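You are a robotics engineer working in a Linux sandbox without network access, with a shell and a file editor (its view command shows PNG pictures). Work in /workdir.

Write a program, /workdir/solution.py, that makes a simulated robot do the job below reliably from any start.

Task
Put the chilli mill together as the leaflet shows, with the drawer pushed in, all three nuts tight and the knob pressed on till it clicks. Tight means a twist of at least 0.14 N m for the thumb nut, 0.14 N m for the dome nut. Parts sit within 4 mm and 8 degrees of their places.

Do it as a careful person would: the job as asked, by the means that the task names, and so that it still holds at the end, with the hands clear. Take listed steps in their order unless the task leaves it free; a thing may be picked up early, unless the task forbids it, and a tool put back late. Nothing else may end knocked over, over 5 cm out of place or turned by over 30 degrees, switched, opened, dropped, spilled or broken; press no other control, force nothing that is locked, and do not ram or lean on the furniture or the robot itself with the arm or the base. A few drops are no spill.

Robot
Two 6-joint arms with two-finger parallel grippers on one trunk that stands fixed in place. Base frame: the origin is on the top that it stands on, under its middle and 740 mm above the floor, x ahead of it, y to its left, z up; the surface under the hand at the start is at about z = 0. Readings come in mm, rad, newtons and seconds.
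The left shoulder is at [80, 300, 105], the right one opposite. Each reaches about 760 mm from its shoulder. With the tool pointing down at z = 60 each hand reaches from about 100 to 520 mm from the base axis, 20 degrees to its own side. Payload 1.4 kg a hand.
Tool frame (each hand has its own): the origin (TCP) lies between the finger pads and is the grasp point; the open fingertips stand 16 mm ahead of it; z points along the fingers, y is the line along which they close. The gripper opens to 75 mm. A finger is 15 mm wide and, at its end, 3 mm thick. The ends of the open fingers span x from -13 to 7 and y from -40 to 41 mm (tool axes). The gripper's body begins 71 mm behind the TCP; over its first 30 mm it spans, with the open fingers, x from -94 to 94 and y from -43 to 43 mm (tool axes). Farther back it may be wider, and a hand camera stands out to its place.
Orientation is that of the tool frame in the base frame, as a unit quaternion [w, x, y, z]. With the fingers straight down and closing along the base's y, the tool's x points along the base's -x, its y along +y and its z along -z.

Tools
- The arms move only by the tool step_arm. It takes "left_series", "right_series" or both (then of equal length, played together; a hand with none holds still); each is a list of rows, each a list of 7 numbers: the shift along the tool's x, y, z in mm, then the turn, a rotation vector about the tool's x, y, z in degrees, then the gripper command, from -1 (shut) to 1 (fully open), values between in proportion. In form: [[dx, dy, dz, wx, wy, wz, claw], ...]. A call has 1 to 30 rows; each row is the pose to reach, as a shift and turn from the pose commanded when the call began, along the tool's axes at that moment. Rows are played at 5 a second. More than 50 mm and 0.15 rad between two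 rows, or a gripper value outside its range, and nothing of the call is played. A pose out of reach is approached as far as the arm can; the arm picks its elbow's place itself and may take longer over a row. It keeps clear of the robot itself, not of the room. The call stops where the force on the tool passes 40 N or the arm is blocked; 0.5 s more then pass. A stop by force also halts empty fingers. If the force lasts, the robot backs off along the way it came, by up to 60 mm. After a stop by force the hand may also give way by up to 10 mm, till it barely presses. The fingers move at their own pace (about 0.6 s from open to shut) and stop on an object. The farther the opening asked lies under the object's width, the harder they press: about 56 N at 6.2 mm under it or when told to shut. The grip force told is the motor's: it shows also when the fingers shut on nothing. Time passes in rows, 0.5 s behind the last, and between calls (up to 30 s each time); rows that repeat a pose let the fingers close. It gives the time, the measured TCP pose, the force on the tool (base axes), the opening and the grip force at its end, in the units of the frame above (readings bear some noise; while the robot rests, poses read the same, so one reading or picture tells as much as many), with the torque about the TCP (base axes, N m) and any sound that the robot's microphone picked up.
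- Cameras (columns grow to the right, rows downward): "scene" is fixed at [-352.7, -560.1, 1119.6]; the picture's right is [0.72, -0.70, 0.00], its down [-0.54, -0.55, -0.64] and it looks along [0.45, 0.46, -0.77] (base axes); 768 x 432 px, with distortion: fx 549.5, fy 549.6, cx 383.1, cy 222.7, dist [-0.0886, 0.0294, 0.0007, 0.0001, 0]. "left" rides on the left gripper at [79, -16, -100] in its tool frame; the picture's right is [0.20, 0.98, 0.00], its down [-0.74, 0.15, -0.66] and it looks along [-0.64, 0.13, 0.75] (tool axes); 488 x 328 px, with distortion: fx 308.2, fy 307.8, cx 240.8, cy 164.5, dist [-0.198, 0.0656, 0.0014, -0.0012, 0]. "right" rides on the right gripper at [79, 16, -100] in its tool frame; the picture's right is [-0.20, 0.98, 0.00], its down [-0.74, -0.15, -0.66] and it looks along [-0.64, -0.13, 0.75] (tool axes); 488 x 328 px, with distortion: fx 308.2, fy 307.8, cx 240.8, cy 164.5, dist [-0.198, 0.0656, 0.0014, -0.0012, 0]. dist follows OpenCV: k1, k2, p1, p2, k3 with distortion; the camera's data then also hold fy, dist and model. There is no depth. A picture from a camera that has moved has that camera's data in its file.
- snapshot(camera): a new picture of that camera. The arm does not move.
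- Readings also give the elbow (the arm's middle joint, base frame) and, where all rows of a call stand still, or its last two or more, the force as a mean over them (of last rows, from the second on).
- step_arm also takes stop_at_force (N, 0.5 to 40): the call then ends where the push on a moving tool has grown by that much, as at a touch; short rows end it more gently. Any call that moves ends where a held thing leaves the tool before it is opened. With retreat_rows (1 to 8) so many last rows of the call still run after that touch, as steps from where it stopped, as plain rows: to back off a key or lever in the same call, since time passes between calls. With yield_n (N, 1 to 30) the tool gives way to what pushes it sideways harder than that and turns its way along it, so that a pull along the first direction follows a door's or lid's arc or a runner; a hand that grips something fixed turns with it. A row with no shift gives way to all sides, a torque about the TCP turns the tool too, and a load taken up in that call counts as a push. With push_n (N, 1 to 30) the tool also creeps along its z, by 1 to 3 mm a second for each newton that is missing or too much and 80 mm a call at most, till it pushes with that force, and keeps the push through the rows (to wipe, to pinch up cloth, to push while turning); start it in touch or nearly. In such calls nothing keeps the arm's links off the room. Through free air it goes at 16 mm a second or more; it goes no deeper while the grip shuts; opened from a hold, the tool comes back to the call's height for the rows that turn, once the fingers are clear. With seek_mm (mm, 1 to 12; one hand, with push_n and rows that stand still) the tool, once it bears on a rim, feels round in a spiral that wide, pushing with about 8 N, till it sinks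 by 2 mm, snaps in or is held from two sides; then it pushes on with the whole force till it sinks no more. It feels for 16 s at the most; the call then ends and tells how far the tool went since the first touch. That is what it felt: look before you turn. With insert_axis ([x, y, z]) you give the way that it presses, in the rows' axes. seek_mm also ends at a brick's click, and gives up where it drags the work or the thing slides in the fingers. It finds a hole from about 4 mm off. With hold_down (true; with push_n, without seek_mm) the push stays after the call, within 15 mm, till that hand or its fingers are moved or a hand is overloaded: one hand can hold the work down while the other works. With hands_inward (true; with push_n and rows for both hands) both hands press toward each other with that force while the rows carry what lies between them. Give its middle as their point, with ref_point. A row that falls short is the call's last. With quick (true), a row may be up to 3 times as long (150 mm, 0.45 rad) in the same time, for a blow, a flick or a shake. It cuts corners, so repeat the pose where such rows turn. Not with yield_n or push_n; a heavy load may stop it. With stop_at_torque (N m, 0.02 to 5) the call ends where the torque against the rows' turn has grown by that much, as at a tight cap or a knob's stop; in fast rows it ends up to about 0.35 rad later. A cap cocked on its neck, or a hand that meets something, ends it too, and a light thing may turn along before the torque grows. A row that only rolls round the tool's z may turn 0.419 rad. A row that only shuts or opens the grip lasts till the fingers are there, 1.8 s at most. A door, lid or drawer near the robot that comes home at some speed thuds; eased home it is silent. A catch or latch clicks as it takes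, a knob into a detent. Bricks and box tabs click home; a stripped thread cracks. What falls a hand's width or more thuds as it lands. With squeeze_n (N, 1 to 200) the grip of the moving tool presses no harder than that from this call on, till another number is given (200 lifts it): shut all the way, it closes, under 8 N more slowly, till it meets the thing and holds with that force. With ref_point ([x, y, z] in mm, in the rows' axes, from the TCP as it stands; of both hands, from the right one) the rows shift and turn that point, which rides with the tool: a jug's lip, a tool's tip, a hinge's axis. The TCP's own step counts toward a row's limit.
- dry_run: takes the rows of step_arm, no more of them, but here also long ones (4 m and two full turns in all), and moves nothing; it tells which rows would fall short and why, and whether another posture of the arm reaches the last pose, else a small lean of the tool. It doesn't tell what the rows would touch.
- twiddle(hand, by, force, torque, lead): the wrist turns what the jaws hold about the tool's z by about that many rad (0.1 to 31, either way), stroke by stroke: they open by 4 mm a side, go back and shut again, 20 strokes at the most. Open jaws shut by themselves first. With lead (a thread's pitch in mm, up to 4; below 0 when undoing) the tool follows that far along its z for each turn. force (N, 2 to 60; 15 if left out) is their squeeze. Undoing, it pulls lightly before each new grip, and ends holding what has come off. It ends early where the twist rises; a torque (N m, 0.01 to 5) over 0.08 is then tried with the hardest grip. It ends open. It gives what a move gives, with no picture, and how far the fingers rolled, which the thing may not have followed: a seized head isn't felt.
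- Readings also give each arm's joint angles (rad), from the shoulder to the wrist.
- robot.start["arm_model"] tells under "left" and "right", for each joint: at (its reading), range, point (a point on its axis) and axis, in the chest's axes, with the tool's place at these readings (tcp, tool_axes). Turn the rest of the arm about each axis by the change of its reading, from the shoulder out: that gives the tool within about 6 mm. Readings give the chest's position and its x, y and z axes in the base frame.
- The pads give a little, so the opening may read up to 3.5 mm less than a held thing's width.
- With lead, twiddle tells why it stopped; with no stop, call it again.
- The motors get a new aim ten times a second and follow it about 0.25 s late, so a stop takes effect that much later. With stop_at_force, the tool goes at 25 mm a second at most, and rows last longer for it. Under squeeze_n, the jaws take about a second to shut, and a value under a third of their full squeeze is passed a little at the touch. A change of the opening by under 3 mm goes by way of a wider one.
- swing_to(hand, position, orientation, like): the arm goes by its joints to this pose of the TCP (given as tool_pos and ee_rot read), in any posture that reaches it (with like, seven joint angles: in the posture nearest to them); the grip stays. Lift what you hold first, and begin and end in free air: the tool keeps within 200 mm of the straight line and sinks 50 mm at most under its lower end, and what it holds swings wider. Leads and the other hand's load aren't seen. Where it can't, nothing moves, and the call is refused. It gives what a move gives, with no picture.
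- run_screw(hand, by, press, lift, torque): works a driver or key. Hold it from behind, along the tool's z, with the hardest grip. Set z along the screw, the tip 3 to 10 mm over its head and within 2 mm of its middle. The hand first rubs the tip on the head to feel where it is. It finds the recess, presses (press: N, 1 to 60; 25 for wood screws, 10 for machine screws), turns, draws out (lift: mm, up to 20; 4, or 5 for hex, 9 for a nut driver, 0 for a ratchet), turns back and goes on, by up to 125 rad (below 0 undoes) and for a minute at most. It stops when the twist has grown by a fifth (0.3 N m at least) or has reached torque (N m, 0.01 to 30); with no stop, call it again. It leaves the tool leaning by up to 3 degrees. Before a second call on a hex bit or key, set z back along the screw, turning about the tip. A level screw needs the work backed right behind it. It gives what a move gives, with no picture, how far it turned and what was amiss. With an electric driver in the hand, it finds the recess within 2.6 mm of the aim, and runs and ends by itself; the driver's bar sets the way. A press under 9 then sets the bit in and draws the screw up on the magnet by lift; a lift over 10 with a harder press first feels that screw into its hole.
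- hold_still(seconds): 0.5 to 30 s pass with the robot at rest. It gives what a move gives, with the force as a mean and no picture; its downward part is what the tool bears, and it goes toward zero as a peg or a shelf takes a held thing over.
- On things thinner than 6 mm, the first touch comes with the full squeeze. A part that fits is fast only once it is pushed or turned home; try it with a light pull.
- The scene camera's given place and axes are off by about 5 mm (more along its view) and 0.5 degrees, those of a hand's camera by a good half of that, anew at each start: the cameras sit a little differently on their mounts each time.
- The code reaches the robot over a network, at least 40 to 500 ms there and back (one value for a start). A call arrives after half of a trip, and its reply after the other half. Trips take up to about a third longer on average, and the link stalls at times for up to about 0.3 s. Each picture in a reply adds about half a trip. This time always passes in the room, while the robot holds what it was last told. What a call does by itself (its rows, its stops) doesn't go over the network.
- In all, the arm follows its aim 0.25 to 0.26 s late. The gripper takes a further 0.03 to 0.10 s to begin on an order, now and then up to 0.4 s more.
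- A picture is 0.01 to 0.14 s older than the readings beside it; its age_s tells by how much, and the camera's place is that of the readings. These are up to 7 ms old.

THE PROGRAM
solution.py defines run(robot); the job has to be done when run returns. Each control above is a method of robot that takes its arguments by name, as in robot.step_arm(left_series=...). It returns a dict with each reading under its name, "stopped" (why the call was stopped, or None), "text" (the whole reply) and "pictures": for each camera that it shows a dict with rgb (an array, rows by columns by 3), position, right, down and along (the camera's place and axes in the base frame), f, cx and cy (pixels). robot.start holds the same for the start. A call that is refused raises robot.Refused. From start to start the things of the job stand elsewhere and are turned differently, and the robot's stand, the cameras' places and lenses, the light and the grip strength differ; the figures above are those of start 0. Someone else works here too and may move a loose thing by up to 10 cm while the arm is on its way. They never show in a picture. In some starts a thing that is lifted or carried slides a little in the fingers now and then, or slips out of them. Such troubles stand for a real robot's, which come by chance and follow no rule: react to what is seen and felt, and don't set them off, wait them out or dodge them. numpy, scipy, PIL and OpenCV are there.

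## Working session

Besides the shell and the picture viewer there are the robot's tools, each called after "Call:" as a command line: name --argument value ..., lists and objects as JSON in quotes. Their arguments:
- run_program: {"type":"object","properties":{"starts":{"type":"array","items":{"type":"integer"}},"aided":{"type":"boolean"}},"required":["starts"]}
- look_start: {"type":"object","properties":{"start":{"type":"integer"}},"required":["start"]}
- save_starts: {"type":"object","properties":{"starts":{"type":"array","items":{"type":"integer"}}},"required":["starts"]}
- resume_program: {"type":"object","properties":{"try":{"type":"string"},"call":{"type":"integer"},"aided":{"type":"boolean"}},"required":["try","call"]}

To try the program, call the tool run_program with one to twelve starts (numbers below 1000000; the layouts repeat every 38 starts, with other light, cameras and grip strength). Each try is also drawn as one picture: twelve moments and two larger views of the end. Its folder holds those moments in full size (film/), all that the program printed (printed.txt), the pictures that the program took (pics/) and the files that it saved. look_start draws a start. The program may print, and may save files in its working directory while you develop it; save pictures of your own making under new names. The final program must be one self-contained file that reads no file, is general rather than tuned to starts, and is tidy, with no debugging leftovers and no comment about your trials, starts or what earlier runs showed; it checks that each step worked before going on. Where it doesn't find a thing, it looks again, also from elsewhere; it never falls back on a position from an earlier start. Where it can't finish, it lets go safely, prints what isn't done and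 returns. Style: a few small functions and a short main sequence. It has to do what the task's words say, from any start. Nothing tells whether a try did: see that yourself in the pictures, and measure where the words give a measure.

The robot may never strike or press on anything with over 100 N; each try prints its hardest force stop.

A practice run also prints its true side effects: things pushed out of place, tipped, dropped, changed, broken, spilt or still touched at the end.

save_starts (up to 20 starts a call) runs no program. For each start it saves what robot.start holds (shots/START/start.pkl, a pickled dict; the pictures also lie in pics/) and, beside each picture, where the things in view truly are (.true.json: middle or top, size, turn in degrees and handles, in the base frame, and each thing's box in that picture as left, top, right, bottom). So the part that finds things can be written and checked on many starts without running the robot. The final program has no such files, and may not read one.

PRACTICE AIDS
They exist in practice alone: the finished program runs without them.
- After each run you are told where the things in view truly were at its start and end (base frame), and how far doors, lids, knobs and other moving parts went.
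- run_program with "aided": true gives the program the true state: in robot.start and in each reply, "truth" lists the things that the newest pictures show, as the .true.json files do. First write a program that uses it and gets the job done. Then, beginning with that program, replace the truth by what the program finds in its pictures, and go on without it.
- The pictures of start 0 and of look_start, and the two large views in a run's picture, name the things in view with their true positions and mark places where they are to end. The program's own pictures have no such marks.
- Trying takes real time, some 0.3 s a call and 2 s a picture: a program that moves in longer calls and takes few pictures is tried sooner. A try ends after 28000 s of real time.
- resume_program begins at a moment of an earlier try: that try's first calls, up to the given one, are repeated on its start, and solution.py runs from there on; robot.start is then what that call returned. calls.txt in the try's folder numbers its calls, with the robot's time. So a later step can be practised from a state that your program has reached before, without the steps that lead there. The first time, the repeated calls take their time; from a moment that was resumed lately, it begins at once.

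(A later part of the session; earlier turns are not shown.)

View /tmp/b.png

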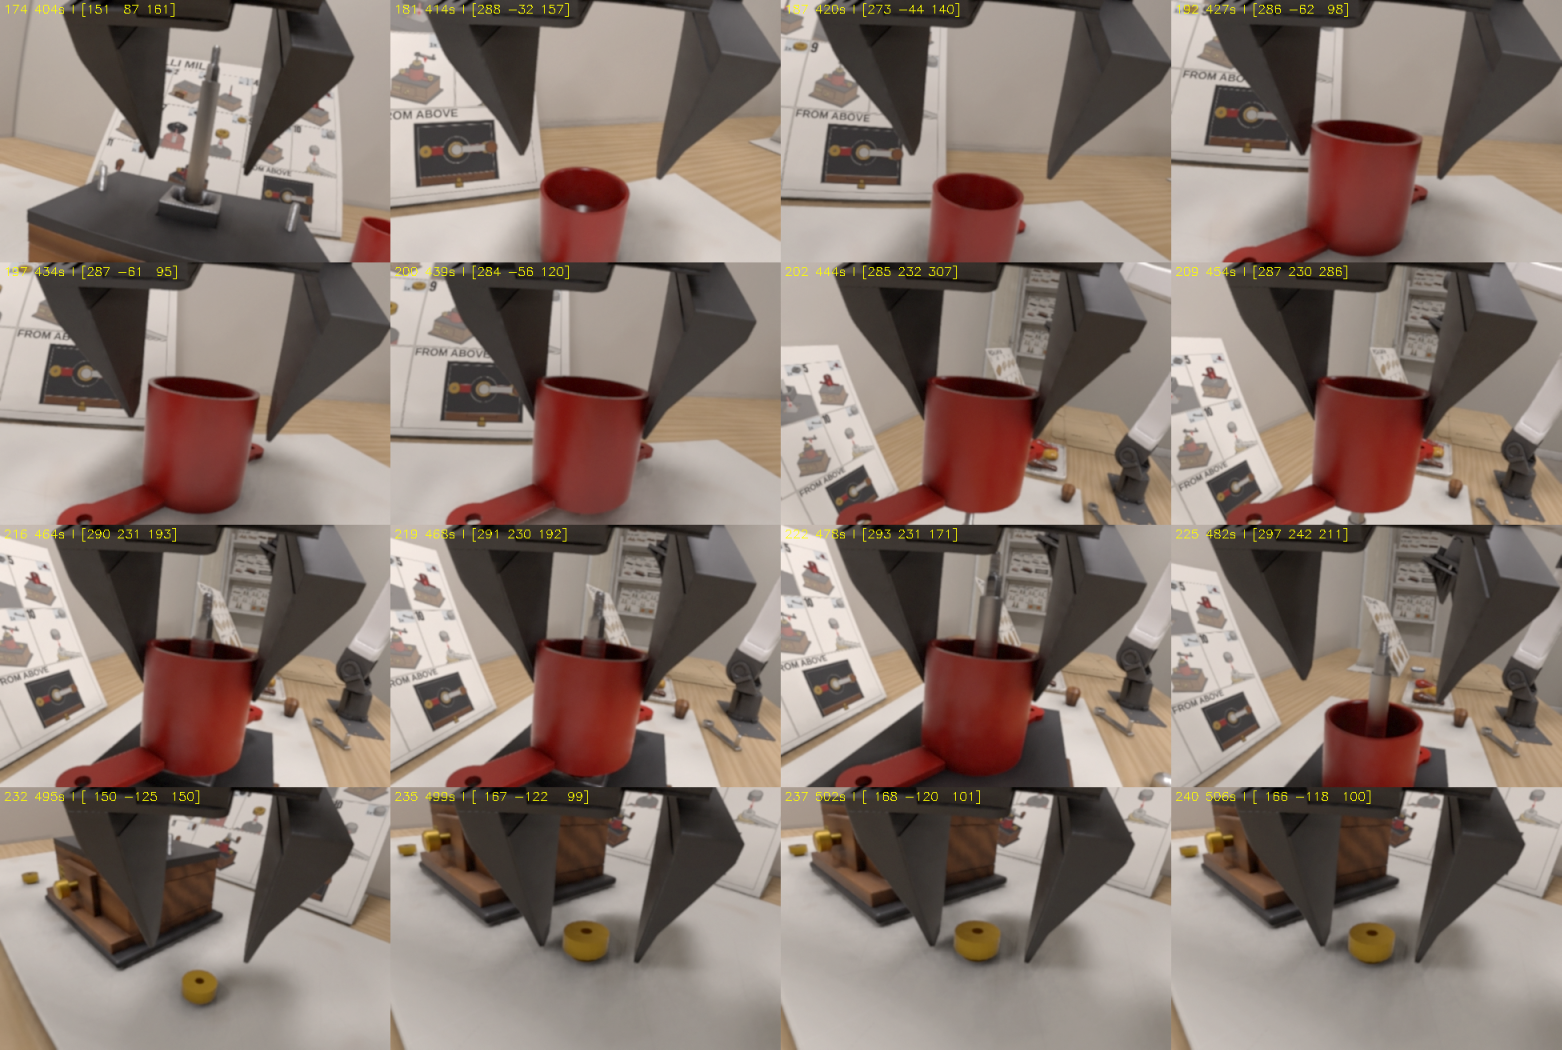

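View /tmp/a.png

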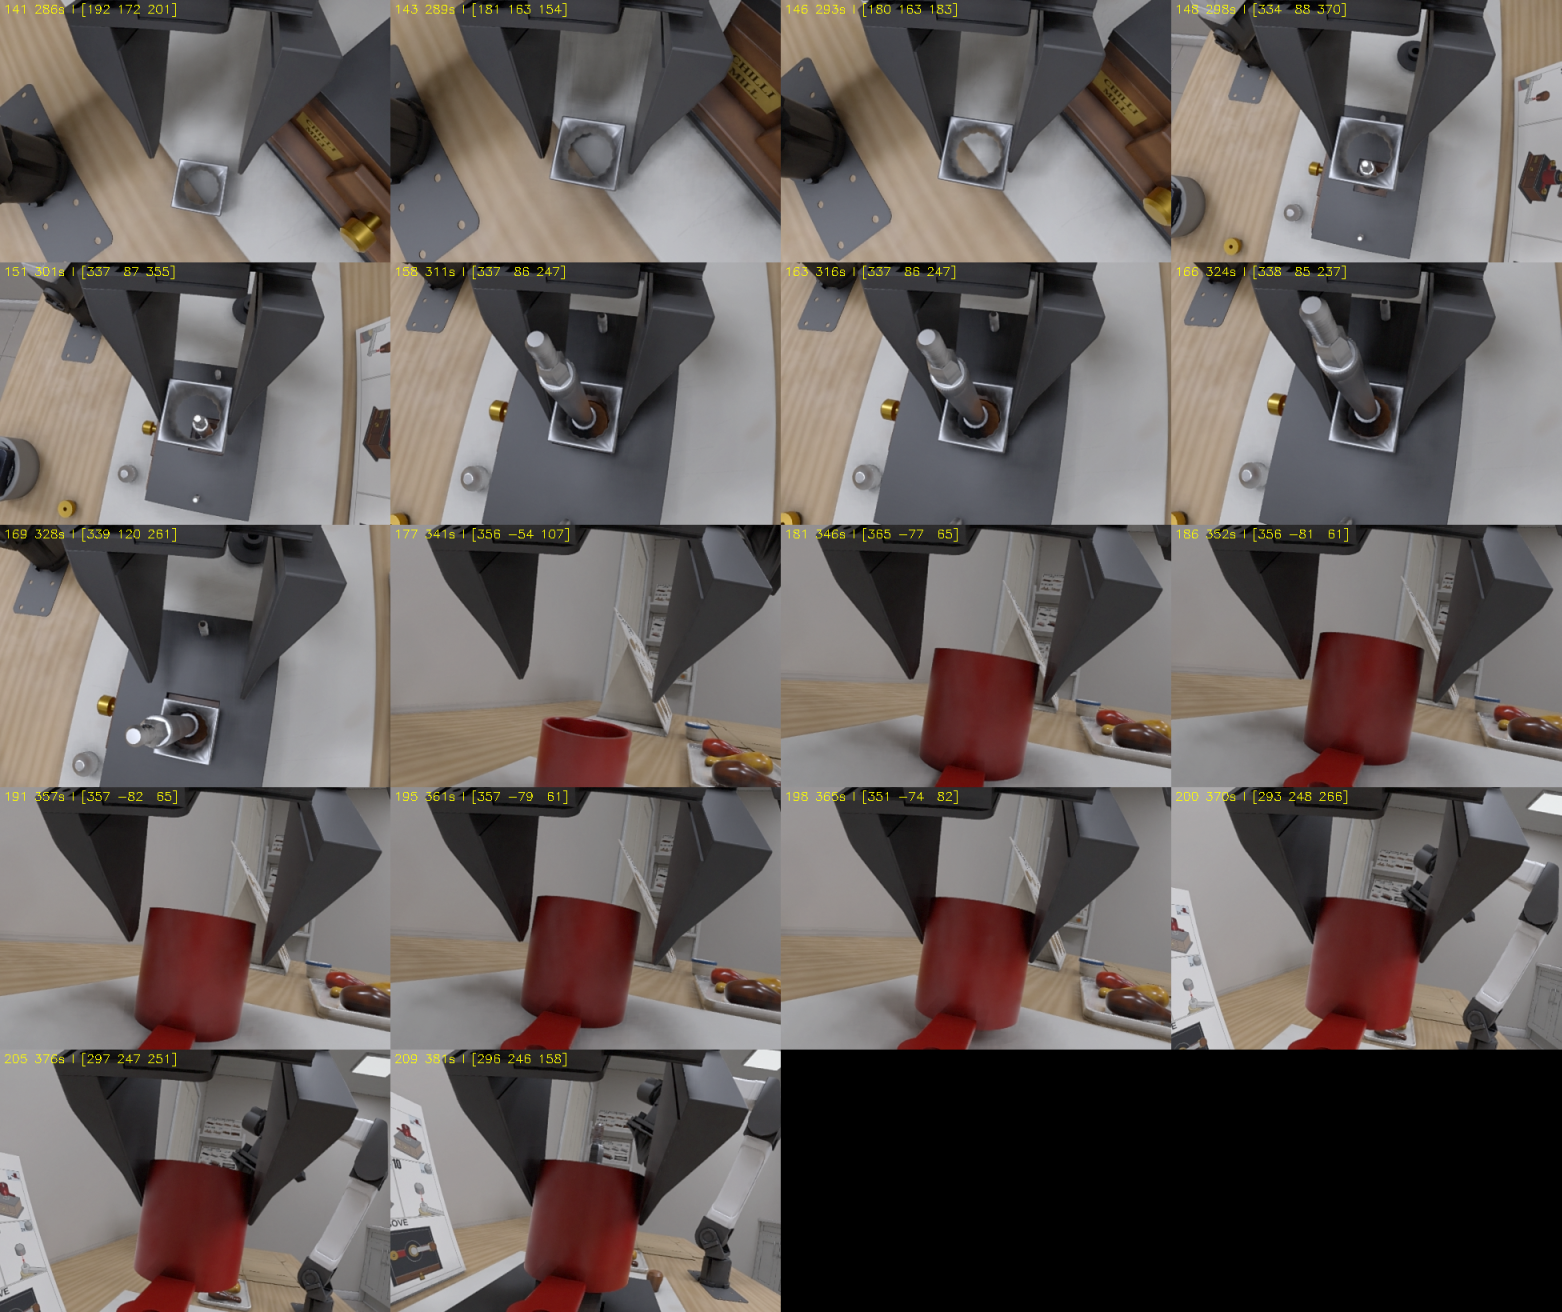

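```bash
cd /workdir/dev; ls; ls src; wc -l src/*; ps aux | grep python | head; tail -30 /tmp/pr232.txt; tail -30 /tmp/pr211.txt
```

```text
__pycache__
again.py
build.py
bundle.py
cal.py
cal0.py
cams.pkl
case.py
cases.py
cl.py
cl2.py
crop.py
cs.py
devsolution.txt
dm.py
e1.py
e2.py
e3.py
ed.py
eng.py
exp.py
fk.py
free.txt
g.sh
gfit.py
gfit2.py
gfit3.py
guardmap.py
harness.py
kin.py
lint.py
mill.py
mont.py
nf.py
o.sh
o1.py
o1s.py
ov.py
p.py
parts.py
pm.py
pr.py
r1.py
r2.py
r3.py
r4.py
rec.py
replay.py
sl.py
src
src_015
src_019
src_020
src_021
src_022
src_023
src_024
src_025
src_026
src_029
sv.py
sweeps.py
t1.py
t2.py
t3.py
tab.py
tr.py
truth.py
ts.py
un.py
vv.py
why.py
z.py
zc.py
zz.py
10_geometry.py
20_shapes.py
30_vision.py
40_arm.py
50_plan.py
60_find.py
65_search.py
70_handle.py
80_fit.py
90_main.py
    71 src/10_geometry.py
   215 src/20_shapes.py
   183 src/30_vision.py
   394 src/40_arm.py
   262 src/50_plan.py
    94 src/60_find.py
   312 src/65_search.py
   206 src/70_handle.py
   389 src/80_fit.py
    61 src/90_main.py
  2187 total
agent     2824  0.0  0.0   4320  2644 ?        S    13:11   0:00 grep python
```

```bash
cd /workdir/dev; cat src/80_fit.py src/90_main.py
```

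```text
# ---------------------------------------------------------------- fitting

@dataclass
class Gate:
    """A height over its seat at which a part may catch, and the way in which it is worked past that."""
    height: float
    way: object = None
    radius: float = 0
    tilt: float = 0
    turn: float = 0
    depth: float = 6        # how far it can go on below


@dataclass
class Seat:
    """Where a kind of part belongs in the case's frame, and what lies on its way there."""
    kind: Kind
    place: tuple
    gates: tuple = ()
    proud: float = 0        # how high it rests before it is screwed or pressed home
    hover: float = 5
    sight: object = None    # finds in a picture a seat that can move


def wobble(gate, above, attempt, skid):
    """Poses over the seat that come down on a gate and circle there, low side first, making up for the skid."""
    fall = np.arange(above, 2, -3)[1:]
    row = np.arange(-len(fall), 30)
    angle = row * np.pi / (5 if gate.tilt else 3)
    vigour = np.interp(row, (2, 6, 20, 28), (0, 0.6, 1, 0))
    radius = gate.radius * vigour * (1 + 0.2 * attempt)
    turn = gate.turn * vigour * (1 + 0.7 * min(attempt, 2.4))
    tilt = gate.tilt * np.interp(row, (2, 5, 18, 27), (0, 1, 1, 0))
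    x, y = np.outer(skid, np.interp(row, (0, 4, 22, 29), (0, -3, -3.5, 0))) + radius * [np.cos(angle), np.sin(angle)]
    z = np.r_[fall, np.interp(range(30), (0, 4, 22, 29), (1, -3.5, -4, -gate.depth - 3))]
    return move(x, y, gate.height + z, -tilt * np.sin(angle), tilt * np.cos(angle), turn * np.sin(row * np.pi / 7))


def corner_first(gate, above, attempt, skid):
    """Poses that dip one corner of a square into its pocket, drag it into the pocket's corner and set the square straight."""
    corner = np.where(skid < 0, -1, 1) * ((1, 1), (-1, -1), (1, 1), (1, -1), (-1, 1), (1, 1))[attempt]
    row = np.arange(30)
    pitch, roll = np.outer(corner * (1, -1), np.interp(row, (0, 2, 18, 24), (0, 1, 1, 0))) * gate.tilt
    x, y = (np.outer(corner, np.interp(row, (0, 2, 7, 17, 24, 29), (0, -1, -1, 2, 1.2, 0))) * gate.radius
            + np.outer(skid, np.interp(row, (6, 10, 24, 29), (0, -2, -3, 0))))
    z = np.interp(row, (0, 2, 7, 17, 24, 29), (above, 4, -2, -4.5, -7, -gate.depth - 3))
    yaw = gate.turn * np.interp(row, (9, 12, 22, 27), (0, 1, 1, 0)) * np.sin(row * np.pi / 4)
    return move(x, y, gate.height + z, roll, pitch, yaw)


def work_down(bench, carry, seat):
    """Lower the load onto its seat through one gate after the other."""
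    def height():
        return (inv(carry.goal) @ arm.load.pose)[2, 3]

    arm = carry.arm
    for gate, below in zip(seat.gates, [*(gate.height for gate in seat.gates[1:]), seat.proud]):
        first = gate is seat.gates[0]
        if not gate.way:
            align(bench, arm, carry.goal @ move(z=gate.height + 6), 2)
            continue
        for attempt in range(7):
            if height() < gate.height - np.clip((gate.height - below) / 2, 2.3, 5):
                break
            if attempt == 6:
                raise Trouble('the %s does not go down' % seat.kind.name)
            if seat.sight:
                align(bench, arm, carry.goal @ move(z=gate.height + seat.hover + 2), 3)
                carry.goal = frame(carry.goal[:3, :3], seat.sight(bench, look(bench, arm))[:3, 3])
            if attempt or first or height() > gate.height + 12:
                align(bench, arm, carry.goal @ move(z=gate.height + (seat.hover if first else 4)), 1)
            skid = (arm.skid(arm.load.pose[:3, 3]) @ carry.goal[:3, :3])[:2]
            steer(arm, carry.goal @ gate.way(gate, height() - gate.height, attempt, skid))
            regard_load(bench, arm)


def bring(bench, seat, goal):
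    """Fetch a part and lower it onto its seat; the hand still holds it."""
    rise = seat.gates[0].height + seat.hover + 6
    carry = fetch(bench, seat.kind, lifted(goal, rise))
    travel(bench, carry.arm, carry.goal @ move(z=rise + 14) @ inv(carry.arm.grip))
    check_grip(bench, carry)
    work_down(bench, carry, seat)
    return carry


def on_seat(part, seat):
    off = untwist(inv(seat) @ part.pose)
    return norm(off[:3]) < (3 if part.kind is KNOB else 3.5) and norm(off[3:5]) < 6


def confirm(bench, part, seat, views=()):
    """Count a loose part as fitted if one of two pictures shows it at the pose of its seat."""
    part.pose, views = seat, list(views)
    for index in range(2):
        views += [close_look(bench, part.middle, views)] if index == len(views) else []
        pose, part.pose = part.pose, seat
        if not track(bench, views[index], part, 2):
            part.pose = pose
        elif on_seat(part, seat):
            bench.loose.remove(part)
            bench.fitted.append(part)
            part.pose = part.pose if part.kind is CRANK else seat
            return part
    if part.pose is seat:
        bench.forget(part)
    raise Trouble('the %s is not on its seat' % part.kind.name)


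def retrace(bench, seat, goal):
    """Look for a part that was lost over its seat, where it may lie or hang on a gate."""
    for part in list(bench.lost):
        if part.kind is seat.kind and norm((part.pose - goal)[:2, 3]) < 30:
            view = close_look(bench, Thing(part.shape, goal).middle)
            heights = goal[2, 3] + np.array([0, seat.proud, *(gate.height for gate in seat.gates)])
            pose, fit = max((fit_thing(view, Thing(part.shape, guess, part.kind), spread(2, 2, 2, 3, 3, 8), bench.things())
                             for guess in move(*goal[:2, 3], heights, yaw=heading(part.pose))), key=lambda option: option[1].support)
            if fit.support > 0.42:
                part.pose = pose
                bench.lost.remove(part)
                bench.loose.append(part)


def fit_part(bench, seat):
    """Put a part on its seat, unless a mishap has left it there."""
    goal = bench.case.pose @ move(*seat.place)
    retrace(bench, seat, goal)
    for part in locate(bench, seat.kind):
        turn = heading(part.pose) - wrap(heading(part.pose) - heading(goal), 360 / part.kind.symmetry)
        place = move(*goal[:2, 3], np.clip(part.pose[2, 3], goal[2, 3], goal[2, 3] + seat.proud), yaw=turn)
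        if on_seat(part, place):
            return confirm(bench, part, place)
    carry = bring(bench, seat, goal)
    part = carry.arm.load
    let_go(bench, carry.arm)
    return confirm(bench, part, carry.goal @ move(z=seat.proud), [look(bench, carry.arm)])


def clear_lane(bench):
    """Set aside what stands in the drawer's way."""
    lane = Thing(DRAWER_LANE, bench.case.pose)
    for _ in range(10):
        parts = [part for part in bench.loose
                 if part.kind is not DRAWER and lane.distance(apply(part.pose, part.shape.points)).min() < 0]
        if not parts:
            return
        part, carry = choose(bench, parts, lifted(bench.case.pose @ move(z=170)), aside=True)
        if approach(bench, part, carry):
            take(bench, part, carry)
            set_down(bench, carry.arm, carry.goal)
        search(bench, lambda: part.kind not in bench.missing())
    raise Trouble("the drawer's way is not free")


def slide_in(bench, arm, home):
    """Set the drawer's rear end on the ledge, put one corner into the case and then the other."""
    rear = move(65)
    mouth = home @ move(-25)
    for side in (-1, 1, -1, 1):
        row = np.arange(30)
        x = np.interp(row, (0, 3, 9, 17, 22, 29), (-14, -12, -1, 3, 10, 28))
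        y = np.interp(row, (9, 16, 20, 26), (-6, 4, 4, 0)) * side
        z = np.interp(row, (0, 4, 20, 29), (4, -2.5, -2, 0.5))
        yaw = np.interp(row, (15, 22), (-11, 0)) * side + np.interp(row, (19, 22, 29), (0, 2.5, 0)) * (-1) ** row
        poses = mouth @ move(x, y, z, yaw=yaw) @ move(pitch=np.interp(row, (16, 24), (3, 0))) @ inv(rear)
        align(bench, arm, poses[0], 1.5)
        steer(arm, poses)
        regard_load(bench, arm)
        if (inv(mouth) @ arm.load.pose @ rear)[0, 3] > 15:
            return
    raise Trouble('the drawer does not go in')


def push_home(bench, drawer, home):
    """Push the drawer in by its pull with shut fingers."""
    start, end = (pose @ move(-66) for pose in (drawer.pose @ move(-3), home @ move(8)))
    tools, own = grips(PULL)
    side, *grip = cheapest(bench.stance_costs(PULL, [end, start, move(z=30) @ start], without(bench.obstacles(), drawer), own))
    arm, tool = bench.arms[side], tools[tuple(grip)]
    arm.set_opening(0)
    travel(bench, arm, move(z=30) @ start @ tool)
    look(bench, arm)
    arm.settle(arm.line(start @ tool))
    arm.follow(arm.line(end @ move(4) @ tool, 25))
    arm.follow(arm.line(move(z=10) @ end @ move(-20) @ tool))


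def fit_drawer(bench, seat):
    home = bench.case.pose @ move(*seat.place)
    drawer = locate(bench, DRAWER)[0]
    if norm((inv(home) @ drawer.pose)[:3, 3] - (-35, 0, 0)) > 45 or abs((drawer.pose - home)[2, 3]) > 7:
        clear_lane(bench)
        carry = fetch(bench, DRAWER, home @ move([-64, -103, -103, -104], [0, 18, -18, 0], [0, 5, 5, 20], yaw=[0, -11, 11, 0]))
        arm, drawer = carry.arm, carry.arm.load
        travel(bench, arm, home @ move(-104, 0, 20) @ inv(arm.grip))
        check_grip(bench, carry)
        slide_in(bench, arm, home)
        let_go(bench, arm)
        track(bench, look(bench, arm), drawer, 3)
    push_home(bench, drawer, home)
    drawer.pose = home
    if not track(bench, close_look(bench, apply(home, np.array([[-45, 0, 22]]))[0]), drawer, 3):
        bench.forget(drawer)
        raise Trouble('the drawer is not seen in the case')
    if (inv(home) @ drawer.pose)[0, 3] < -2.5:
        raise Trouble('the drawer is not pushed in')
    drawer.pose = home
    bench.loose.remove(drawer)
    bench.fitted.append(drawer)


def best_stroke(bench, kind, pose, obstacles):
    """The arm and the tool poses, in the nut's frame, of the longest clockwise turn that there is room for."""
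    tools, own = grips(kind)
    costs = bench.stance_costs(kind, [pose] * 3, obstacles, 1.5 * own)
    costs[[bool(arm.load) for arm in bench.arms]] += BLOCKED
    worst = np.maximum.accumulate([np.roll(costs, steps, 1) for steps in range(19)])
    steps, side, *grip = cheapest(worst + 80 / (np.arange(19) + 0.01)[:, None, None, None, None])
    if worst[(steps, side, *grip)] >= BLOCKED or steps < 3:
        raise Trouble('there is no room to turn the %s' % kind.name)
    return bench.arms[side], move(yaw=-np.linspace(0, 10 * steps, steps // 2 + 2)) @ tools[tuple(grip)]


def stroke(arm, turn, width):
    """Open, swing back, grip lightly and turn along these joint rows."""
    back = turn[np.argmin(norm(turn - arm.read, axis=1))::-1]
    aims = arm.ahead(np.concatenate([[arm.read], back, [turn[0]] * 4, turn[1:]]))
    claws = np.where(np.arange(len(aims)) < len(back) + 3, 2 * (width + 9) / OPEN - 1, -1)
    return arm.command(aims, claws, squeeze_n=14, quick=True)


def nut_height(bench, arm, nut, goal):
    """How far over its seat a new picture shows the nut."""
    bench.fitted.remove(nut)
    view = look(bench, arm)
    pose, fit = fit_thing(view, nut, spread(1, 1, 1.5, 0.5, 0.5, 1), bench.things())
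    bench.fitted.append(nut)
    if fit.support > 0.3:
        nut.pose = goal @ move(z=(inv(goal) @ pose)[2, 3])
    return (inv(goal) @ nut.pose)[2, 3]


def screw_down(bench, nut, goal):
    """Run a nut down in light, quick strokes, then tighten it till two slow ones in a row meet the torque."""
    arm, tools = best_stroke(bench, nut.kind, goal, without(bench.obstacles(), nut))
    height, width = (inv(goal) @ nut.pose)[2, 3], nut.kind.width
    arm.set_opening(width + 14)
    travel(bench, arm, goal @ move(z=height + 15) @ tools[0] @ move(z=-25))
    look(bench, arm)
    arm.settle(arm.line(goal @ move(z=height) @ tools[0]))
    for count in range(90):
        reply = stroke(arm, arm.nearest(goal @ move(z=height - 0.3) @ tools), width)
        if count % 2 or height < 2.5 or reply['stopped']:
            height = nut_height(bench, arm, nut, goal)
        if height < 1.2 or not arm.holds(nut.kind):
            break
    angles = np.arange(2, min((len(tools) - 2) * 20, 110), 3.0)
    tight = 0
    for _ in range(16):
        pose = goal @ move(z=max(height - 0.3, 0))
        turn = arm.nearest(pose @ tools)
        arm.set_opening(width + 10)
        arm.follow(turn[np.argmin(norm(turn - arm.read, axis=1))::-1])
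        height = nut_height(bench, arm, nut, goal)
        arm.settle(arm.line(pose @ tools[0]))
        arm.set_opening(0, squeeze_n=200)
        if not arm.holds(nut.kind):
            break
        reply = arm.follow(arm.nearest(pose @ move(yaw=-angles) @ tools[0]), stop_at_torque=0.25)
        tight = tight + 1 if reply['stopped'] and arm.holds(nut.kind) else 0
        if tight == 2:
            break
    let_go(bench, arm)
    if tight < 2 or nut_height(bench, arm, nut, goal) > 2.5:
        raise Trouble('the %s does not get tight' % nut.kind.name)


def fitted_at(bench, seat):
    """The part on a seat, fitted now if it is not there yet."""
    place = bench.case.pose @ move(*seat.place)
    there = [part for part in bench.fitted if part.kind is seat.kind and norm((part.pose - place)[:3, 3]) < 15]
    return there[0] if there else fit_part(bench, seat)


def fit_thumb_nut(bench, seat):
    screw_down(bench, fitted_at(bench, seat), bench.case.pose @ move(*seat.place))


def crank_pin(bench):
    """The crank, and the seat of the knob on its pin."""
    crank = next(part for part in bench.fitted if part.kind is CRANK)
    x, y, _ = apply(crank.pose, np.array([(0, -78.1, 25.9)]))[0]
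    return crank, move(x, y, bench.case.pose[2, 3] + CRANK_HEIGHT + 5.7, yaw=heading(crank.pose))


def sight_crank(bench, view):
    """Find in a picture how the crank stands, since it turns at a touch; give the seat on its pin."""
    crank, hub = crank_pin(bench)[0], bench.case.pose @ move(z=CRANK_HEIGHT)
    prior, others, last, best = spread(1.5, 1.5, 1.5, 2, 2, 6), without(bench.things(), crank), heading(crank.pose), 7
    for guess in move(*hub[:3, 3], yaw=last + np.arange(0, 360, 15)):
        pose, fit = fit_thing(view, Thing(CRANK.shape, guess, CRANK), prior, others, hub)
        fit.support += 0.17 * (abs(wrap(heading(pose) - last)) < 15)
        if fit.evidence > best:
            best, crank.pose = fit.evidence, pose
    return crank_pin(bench)[1]


def fit_dome_nut(bench, seat):
    """The spindle turns freely, so the right hand holds the crank while the left one screws."""
    nut, goal = fitted_at(bench, seat), bench.case.pose @ move(*seat.place)
    (crank, pin), (tools, own), holder = crank_pin(bench), grips(CRANK_PIN), bench.arms[1]
    turning = [Thing(HAND, goal @ move(z=20, yaw=yaw) @ move(pitch=150)) for yaw in (-20, -90)]
    costs = bench.stance_costs(CRANK_PIN, [pin], without(bench.obstacles(), crank) + turning, own, dip=-0.3)[1]
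    if costs.min() >= BLOCKED:
        raise Trouble('the crank cannot be held')
    tool = tools[cheapest(costs)]
    holder.set_opening(30)
    travel(bench, holder, move(z=15) @ pin @ tool @ move(z=-30))
    holder.settle(holder.line(sight_crank(bench, look(bench, holder)) @ tool))
    holder.set_opening(0, squeeze_n=200)
    holder.load, holder.grip = crank, inv(holder.tool) @ crank.pose
    if not 3 < holder.opening < 16:
        raise Trouble('the crank cannot be held')
    screw_down(bench, nut, goal)
    let_go(bench, holder)
    sight_crank(bench, look(bench, holder))


def press(arm, force):
    """Press the load straight down with a force, then ease off."""
    here = arm.read
    strain = arm.strain(here, arm.load.pose[:3, 3], (0, 0, -force))
    shares = np.array([0.3, 0.6, 0.8, 1, 1, 1, 0.5, 0])[:, None]
    return arm.command(here + shares * strain + arm.lead(here, shares * np.clip(strain / 0.01, -1, 1)))


def press_home(bench, arm, goal):
    """Press the knob on till it is heard to snap and seen to be home."""
    for force in (6, 12, 18, 22):
        if lean(arm.load.pose) > 10:
            break
        press(arm, force)
        regard_load(bench, arm)
        if bench.has_snapped() and (arm.load.pose - goal)[2, 3] < 3:
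            return
    raise Trouble('the knob does not click')


def turn_crank(bench, arm, place):
    """Bring the knob in the hand to its place: that turns the crank as in the leaflet and sets the spindle straight."""
    crank, axis = crank_pin(bench)[0], bench.case.pose
    for _ in range(5):
        knob = arm.load.pose
        x, y = (inv(axis) @ knob)[:2, 3]
        angle = np.degrees(np.arctan2(x, -y))
        crank.pose = axis @ move(z=(crank.pose - axis)[2, 3], yaw=angle)
        if norm((knob - place)[:3, 3] * (1, 0.8, 0.6)) < 1.2:
            return
        share = np.linspace(0, 1, int(abs(angle) / 1.5) + 3)
        arc = (axis @ move(yaw=-angle * share) @ inv(axis) @ knob)[:, :3, 3]
        arc += np.outer(share, place[:3, 3] - arc[-1])
        arm.settle(arm.nearest(move(*(arc - knob[:3, 3]).T) @ arm.tool, arm.grip[:3, 3]))
        regard_load(bench, arm)


def fit_knob(bench, seat):
    """Put the knob on its pin, or grip it there if a mishap has left it so; press it on and set the crank."""
    goal = crank_pin(bench)[1]
    retrace(bench, seat, goal)
    knob = locate(bench, KNOB)[0]
    if norm((knob.pose - goal)[:3, 3]) < 12:
        _, carry = choose(bench, [knob], lifted(goal))
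        if not approach(bench, knob, carry):
            raise Trouble('the knob is not on its pin')
        grasp(bench, knob, carry)
    else:
        bench.sounds.clear()
        carry = bring(bench, seat, goal)
    arm, knob, place = carry.arm, carry.arm.load, bench.case.pose @ move(*seat.place)
    try:
        press_home(bench, arm, goal)
        bench.unsteady = CRANK, KNOB, SPINDLE, LID, SPACER, DOME
        turn_crank(bench, arm, place)
    finally:
        if bench.has_snapped():
            let_go(bench, arm)
    confirm(bench, knob, place @ move(yaw=heading(knob.pose)), [look(bench, arm)])


# ---------------------------------------------------------------- the job

STEPS = (
    (fit_drawer, Seat(DRAWER, (-30, 0, 21.5))),
    (fit_part, Seat(SPINDLE, (0, 0, 66), (Gate(6.3, wobble, 2.5, 6),), hover=12)),
    (fit_part, Seat(RING, (0, 0, 72.3), (Gate(116), Gate(7.2, corner_first, 2.5, 5, 4, depth=7)))),
    (fit_part, Seat(HOPPER, (0, 0, 79.8), (Gate(109), Gate(18.5, wobble, 4.5, depth=19)))),
    (fit_thumb_nut, Seat(NUT, (0, 66, 84.3), (Gate(13.7, wobble, 3.5),), proud=7)),
    (fit_thumb_nut, Seat(NUT, (0, -66, 84.3), (Gate(13.7, wobble, 3.5),), proud=7)),
    (fit_part, Seat(LID, (0, 0, 132.4), (Gate(55.5, wobble, 2, depth=18), Gate(33, wobble, 3, depth=20),
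                                         Gate(5.5, wobble, 3, 2, depth=5)))),
    (fit_part, Seat(SPACER, (0, 0, 153.3), (Gate(34.6, wobble, 2, depth=18), Gate(12.3, wobble, 3, depth=13)))),
    (fit_part, Seat(CRANK, (0, 0, CRANK_HEIGHT), (Gate(23.6, wobble, 3, depth=10), Gate(11.1, wobble, 2.5, 2, 12, 11),
                                                  Gate(6.5, wobble, 1.5, 2, 4)))),
    (fit_dome_nut, Seat(DOME, (0, 0, 177), (Gate(10.9, wobble, 3.5),), proud=6)),
    (fit_knob, Seat(KNOB, (0, -78.1, 170.7), (Gate(20.2, wobble, 3.5, depth=12),), sight=sight_crank)),
)


def attempt(bench, step, *arguments):
    """Try a step and tell whether it worked; if not, get ready for a new try."""
    try:
        step(bench, *arguments)
        return True
    except (Trouble, ValueError) as trouble:        # the latter: a fit or a choice that has no solution
        print(trouble)
        with suppress(Trouble, ValueError):
            recover(bench)
        return False


def inspect(bench, done):
    """After a mishap, see how the crank stands, and check the part fitted last if it is one that can fall off."""
    if any(part.kind is CRANK for part in bench.fitted):
        sight_crank(bench, close_look(bench, bench.case.pose[:3, 3] + (0, 0, CRANK_HEIGHT)))
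    if bench.fitted and (bench.fitted[-1].kind is SPINDLE or len(bench.fitted) > done):
        bench.loose.append(bench.fitted.pop())
        confirm(bench, bench.loose[-1], bench.loose[-1].pose)


def assemble(bench):
    """Work through the steps, going back if a fitted part has fallen off; tell how many are done."""
    done, mishaps = 0, [0] * len(STEPS)
    while done < len(STEPS) and max(mishaps) < 8 and bench.vain_looks < 12:
        if attempt(bench, *STEPS[done]):
            done += 1
        else:
            mishaps[done] += 1
            attempt(bench, inspect, done)
            done = min(done, len(bench.fitted))
    return done


def run(robot):
    bench, done = Bench(robot), 0
    if attempt(bench, survey) or attempt(bench, survey):
        done = assemble(bench)
        for arm in bench.arms:
            attempt(bench, make_room, arm)
    left = [seat.kind.name for _, seat in STEPS[done:]]
    print('not done: ' + ', '.join(left) if left else 'the mill is put together')
```

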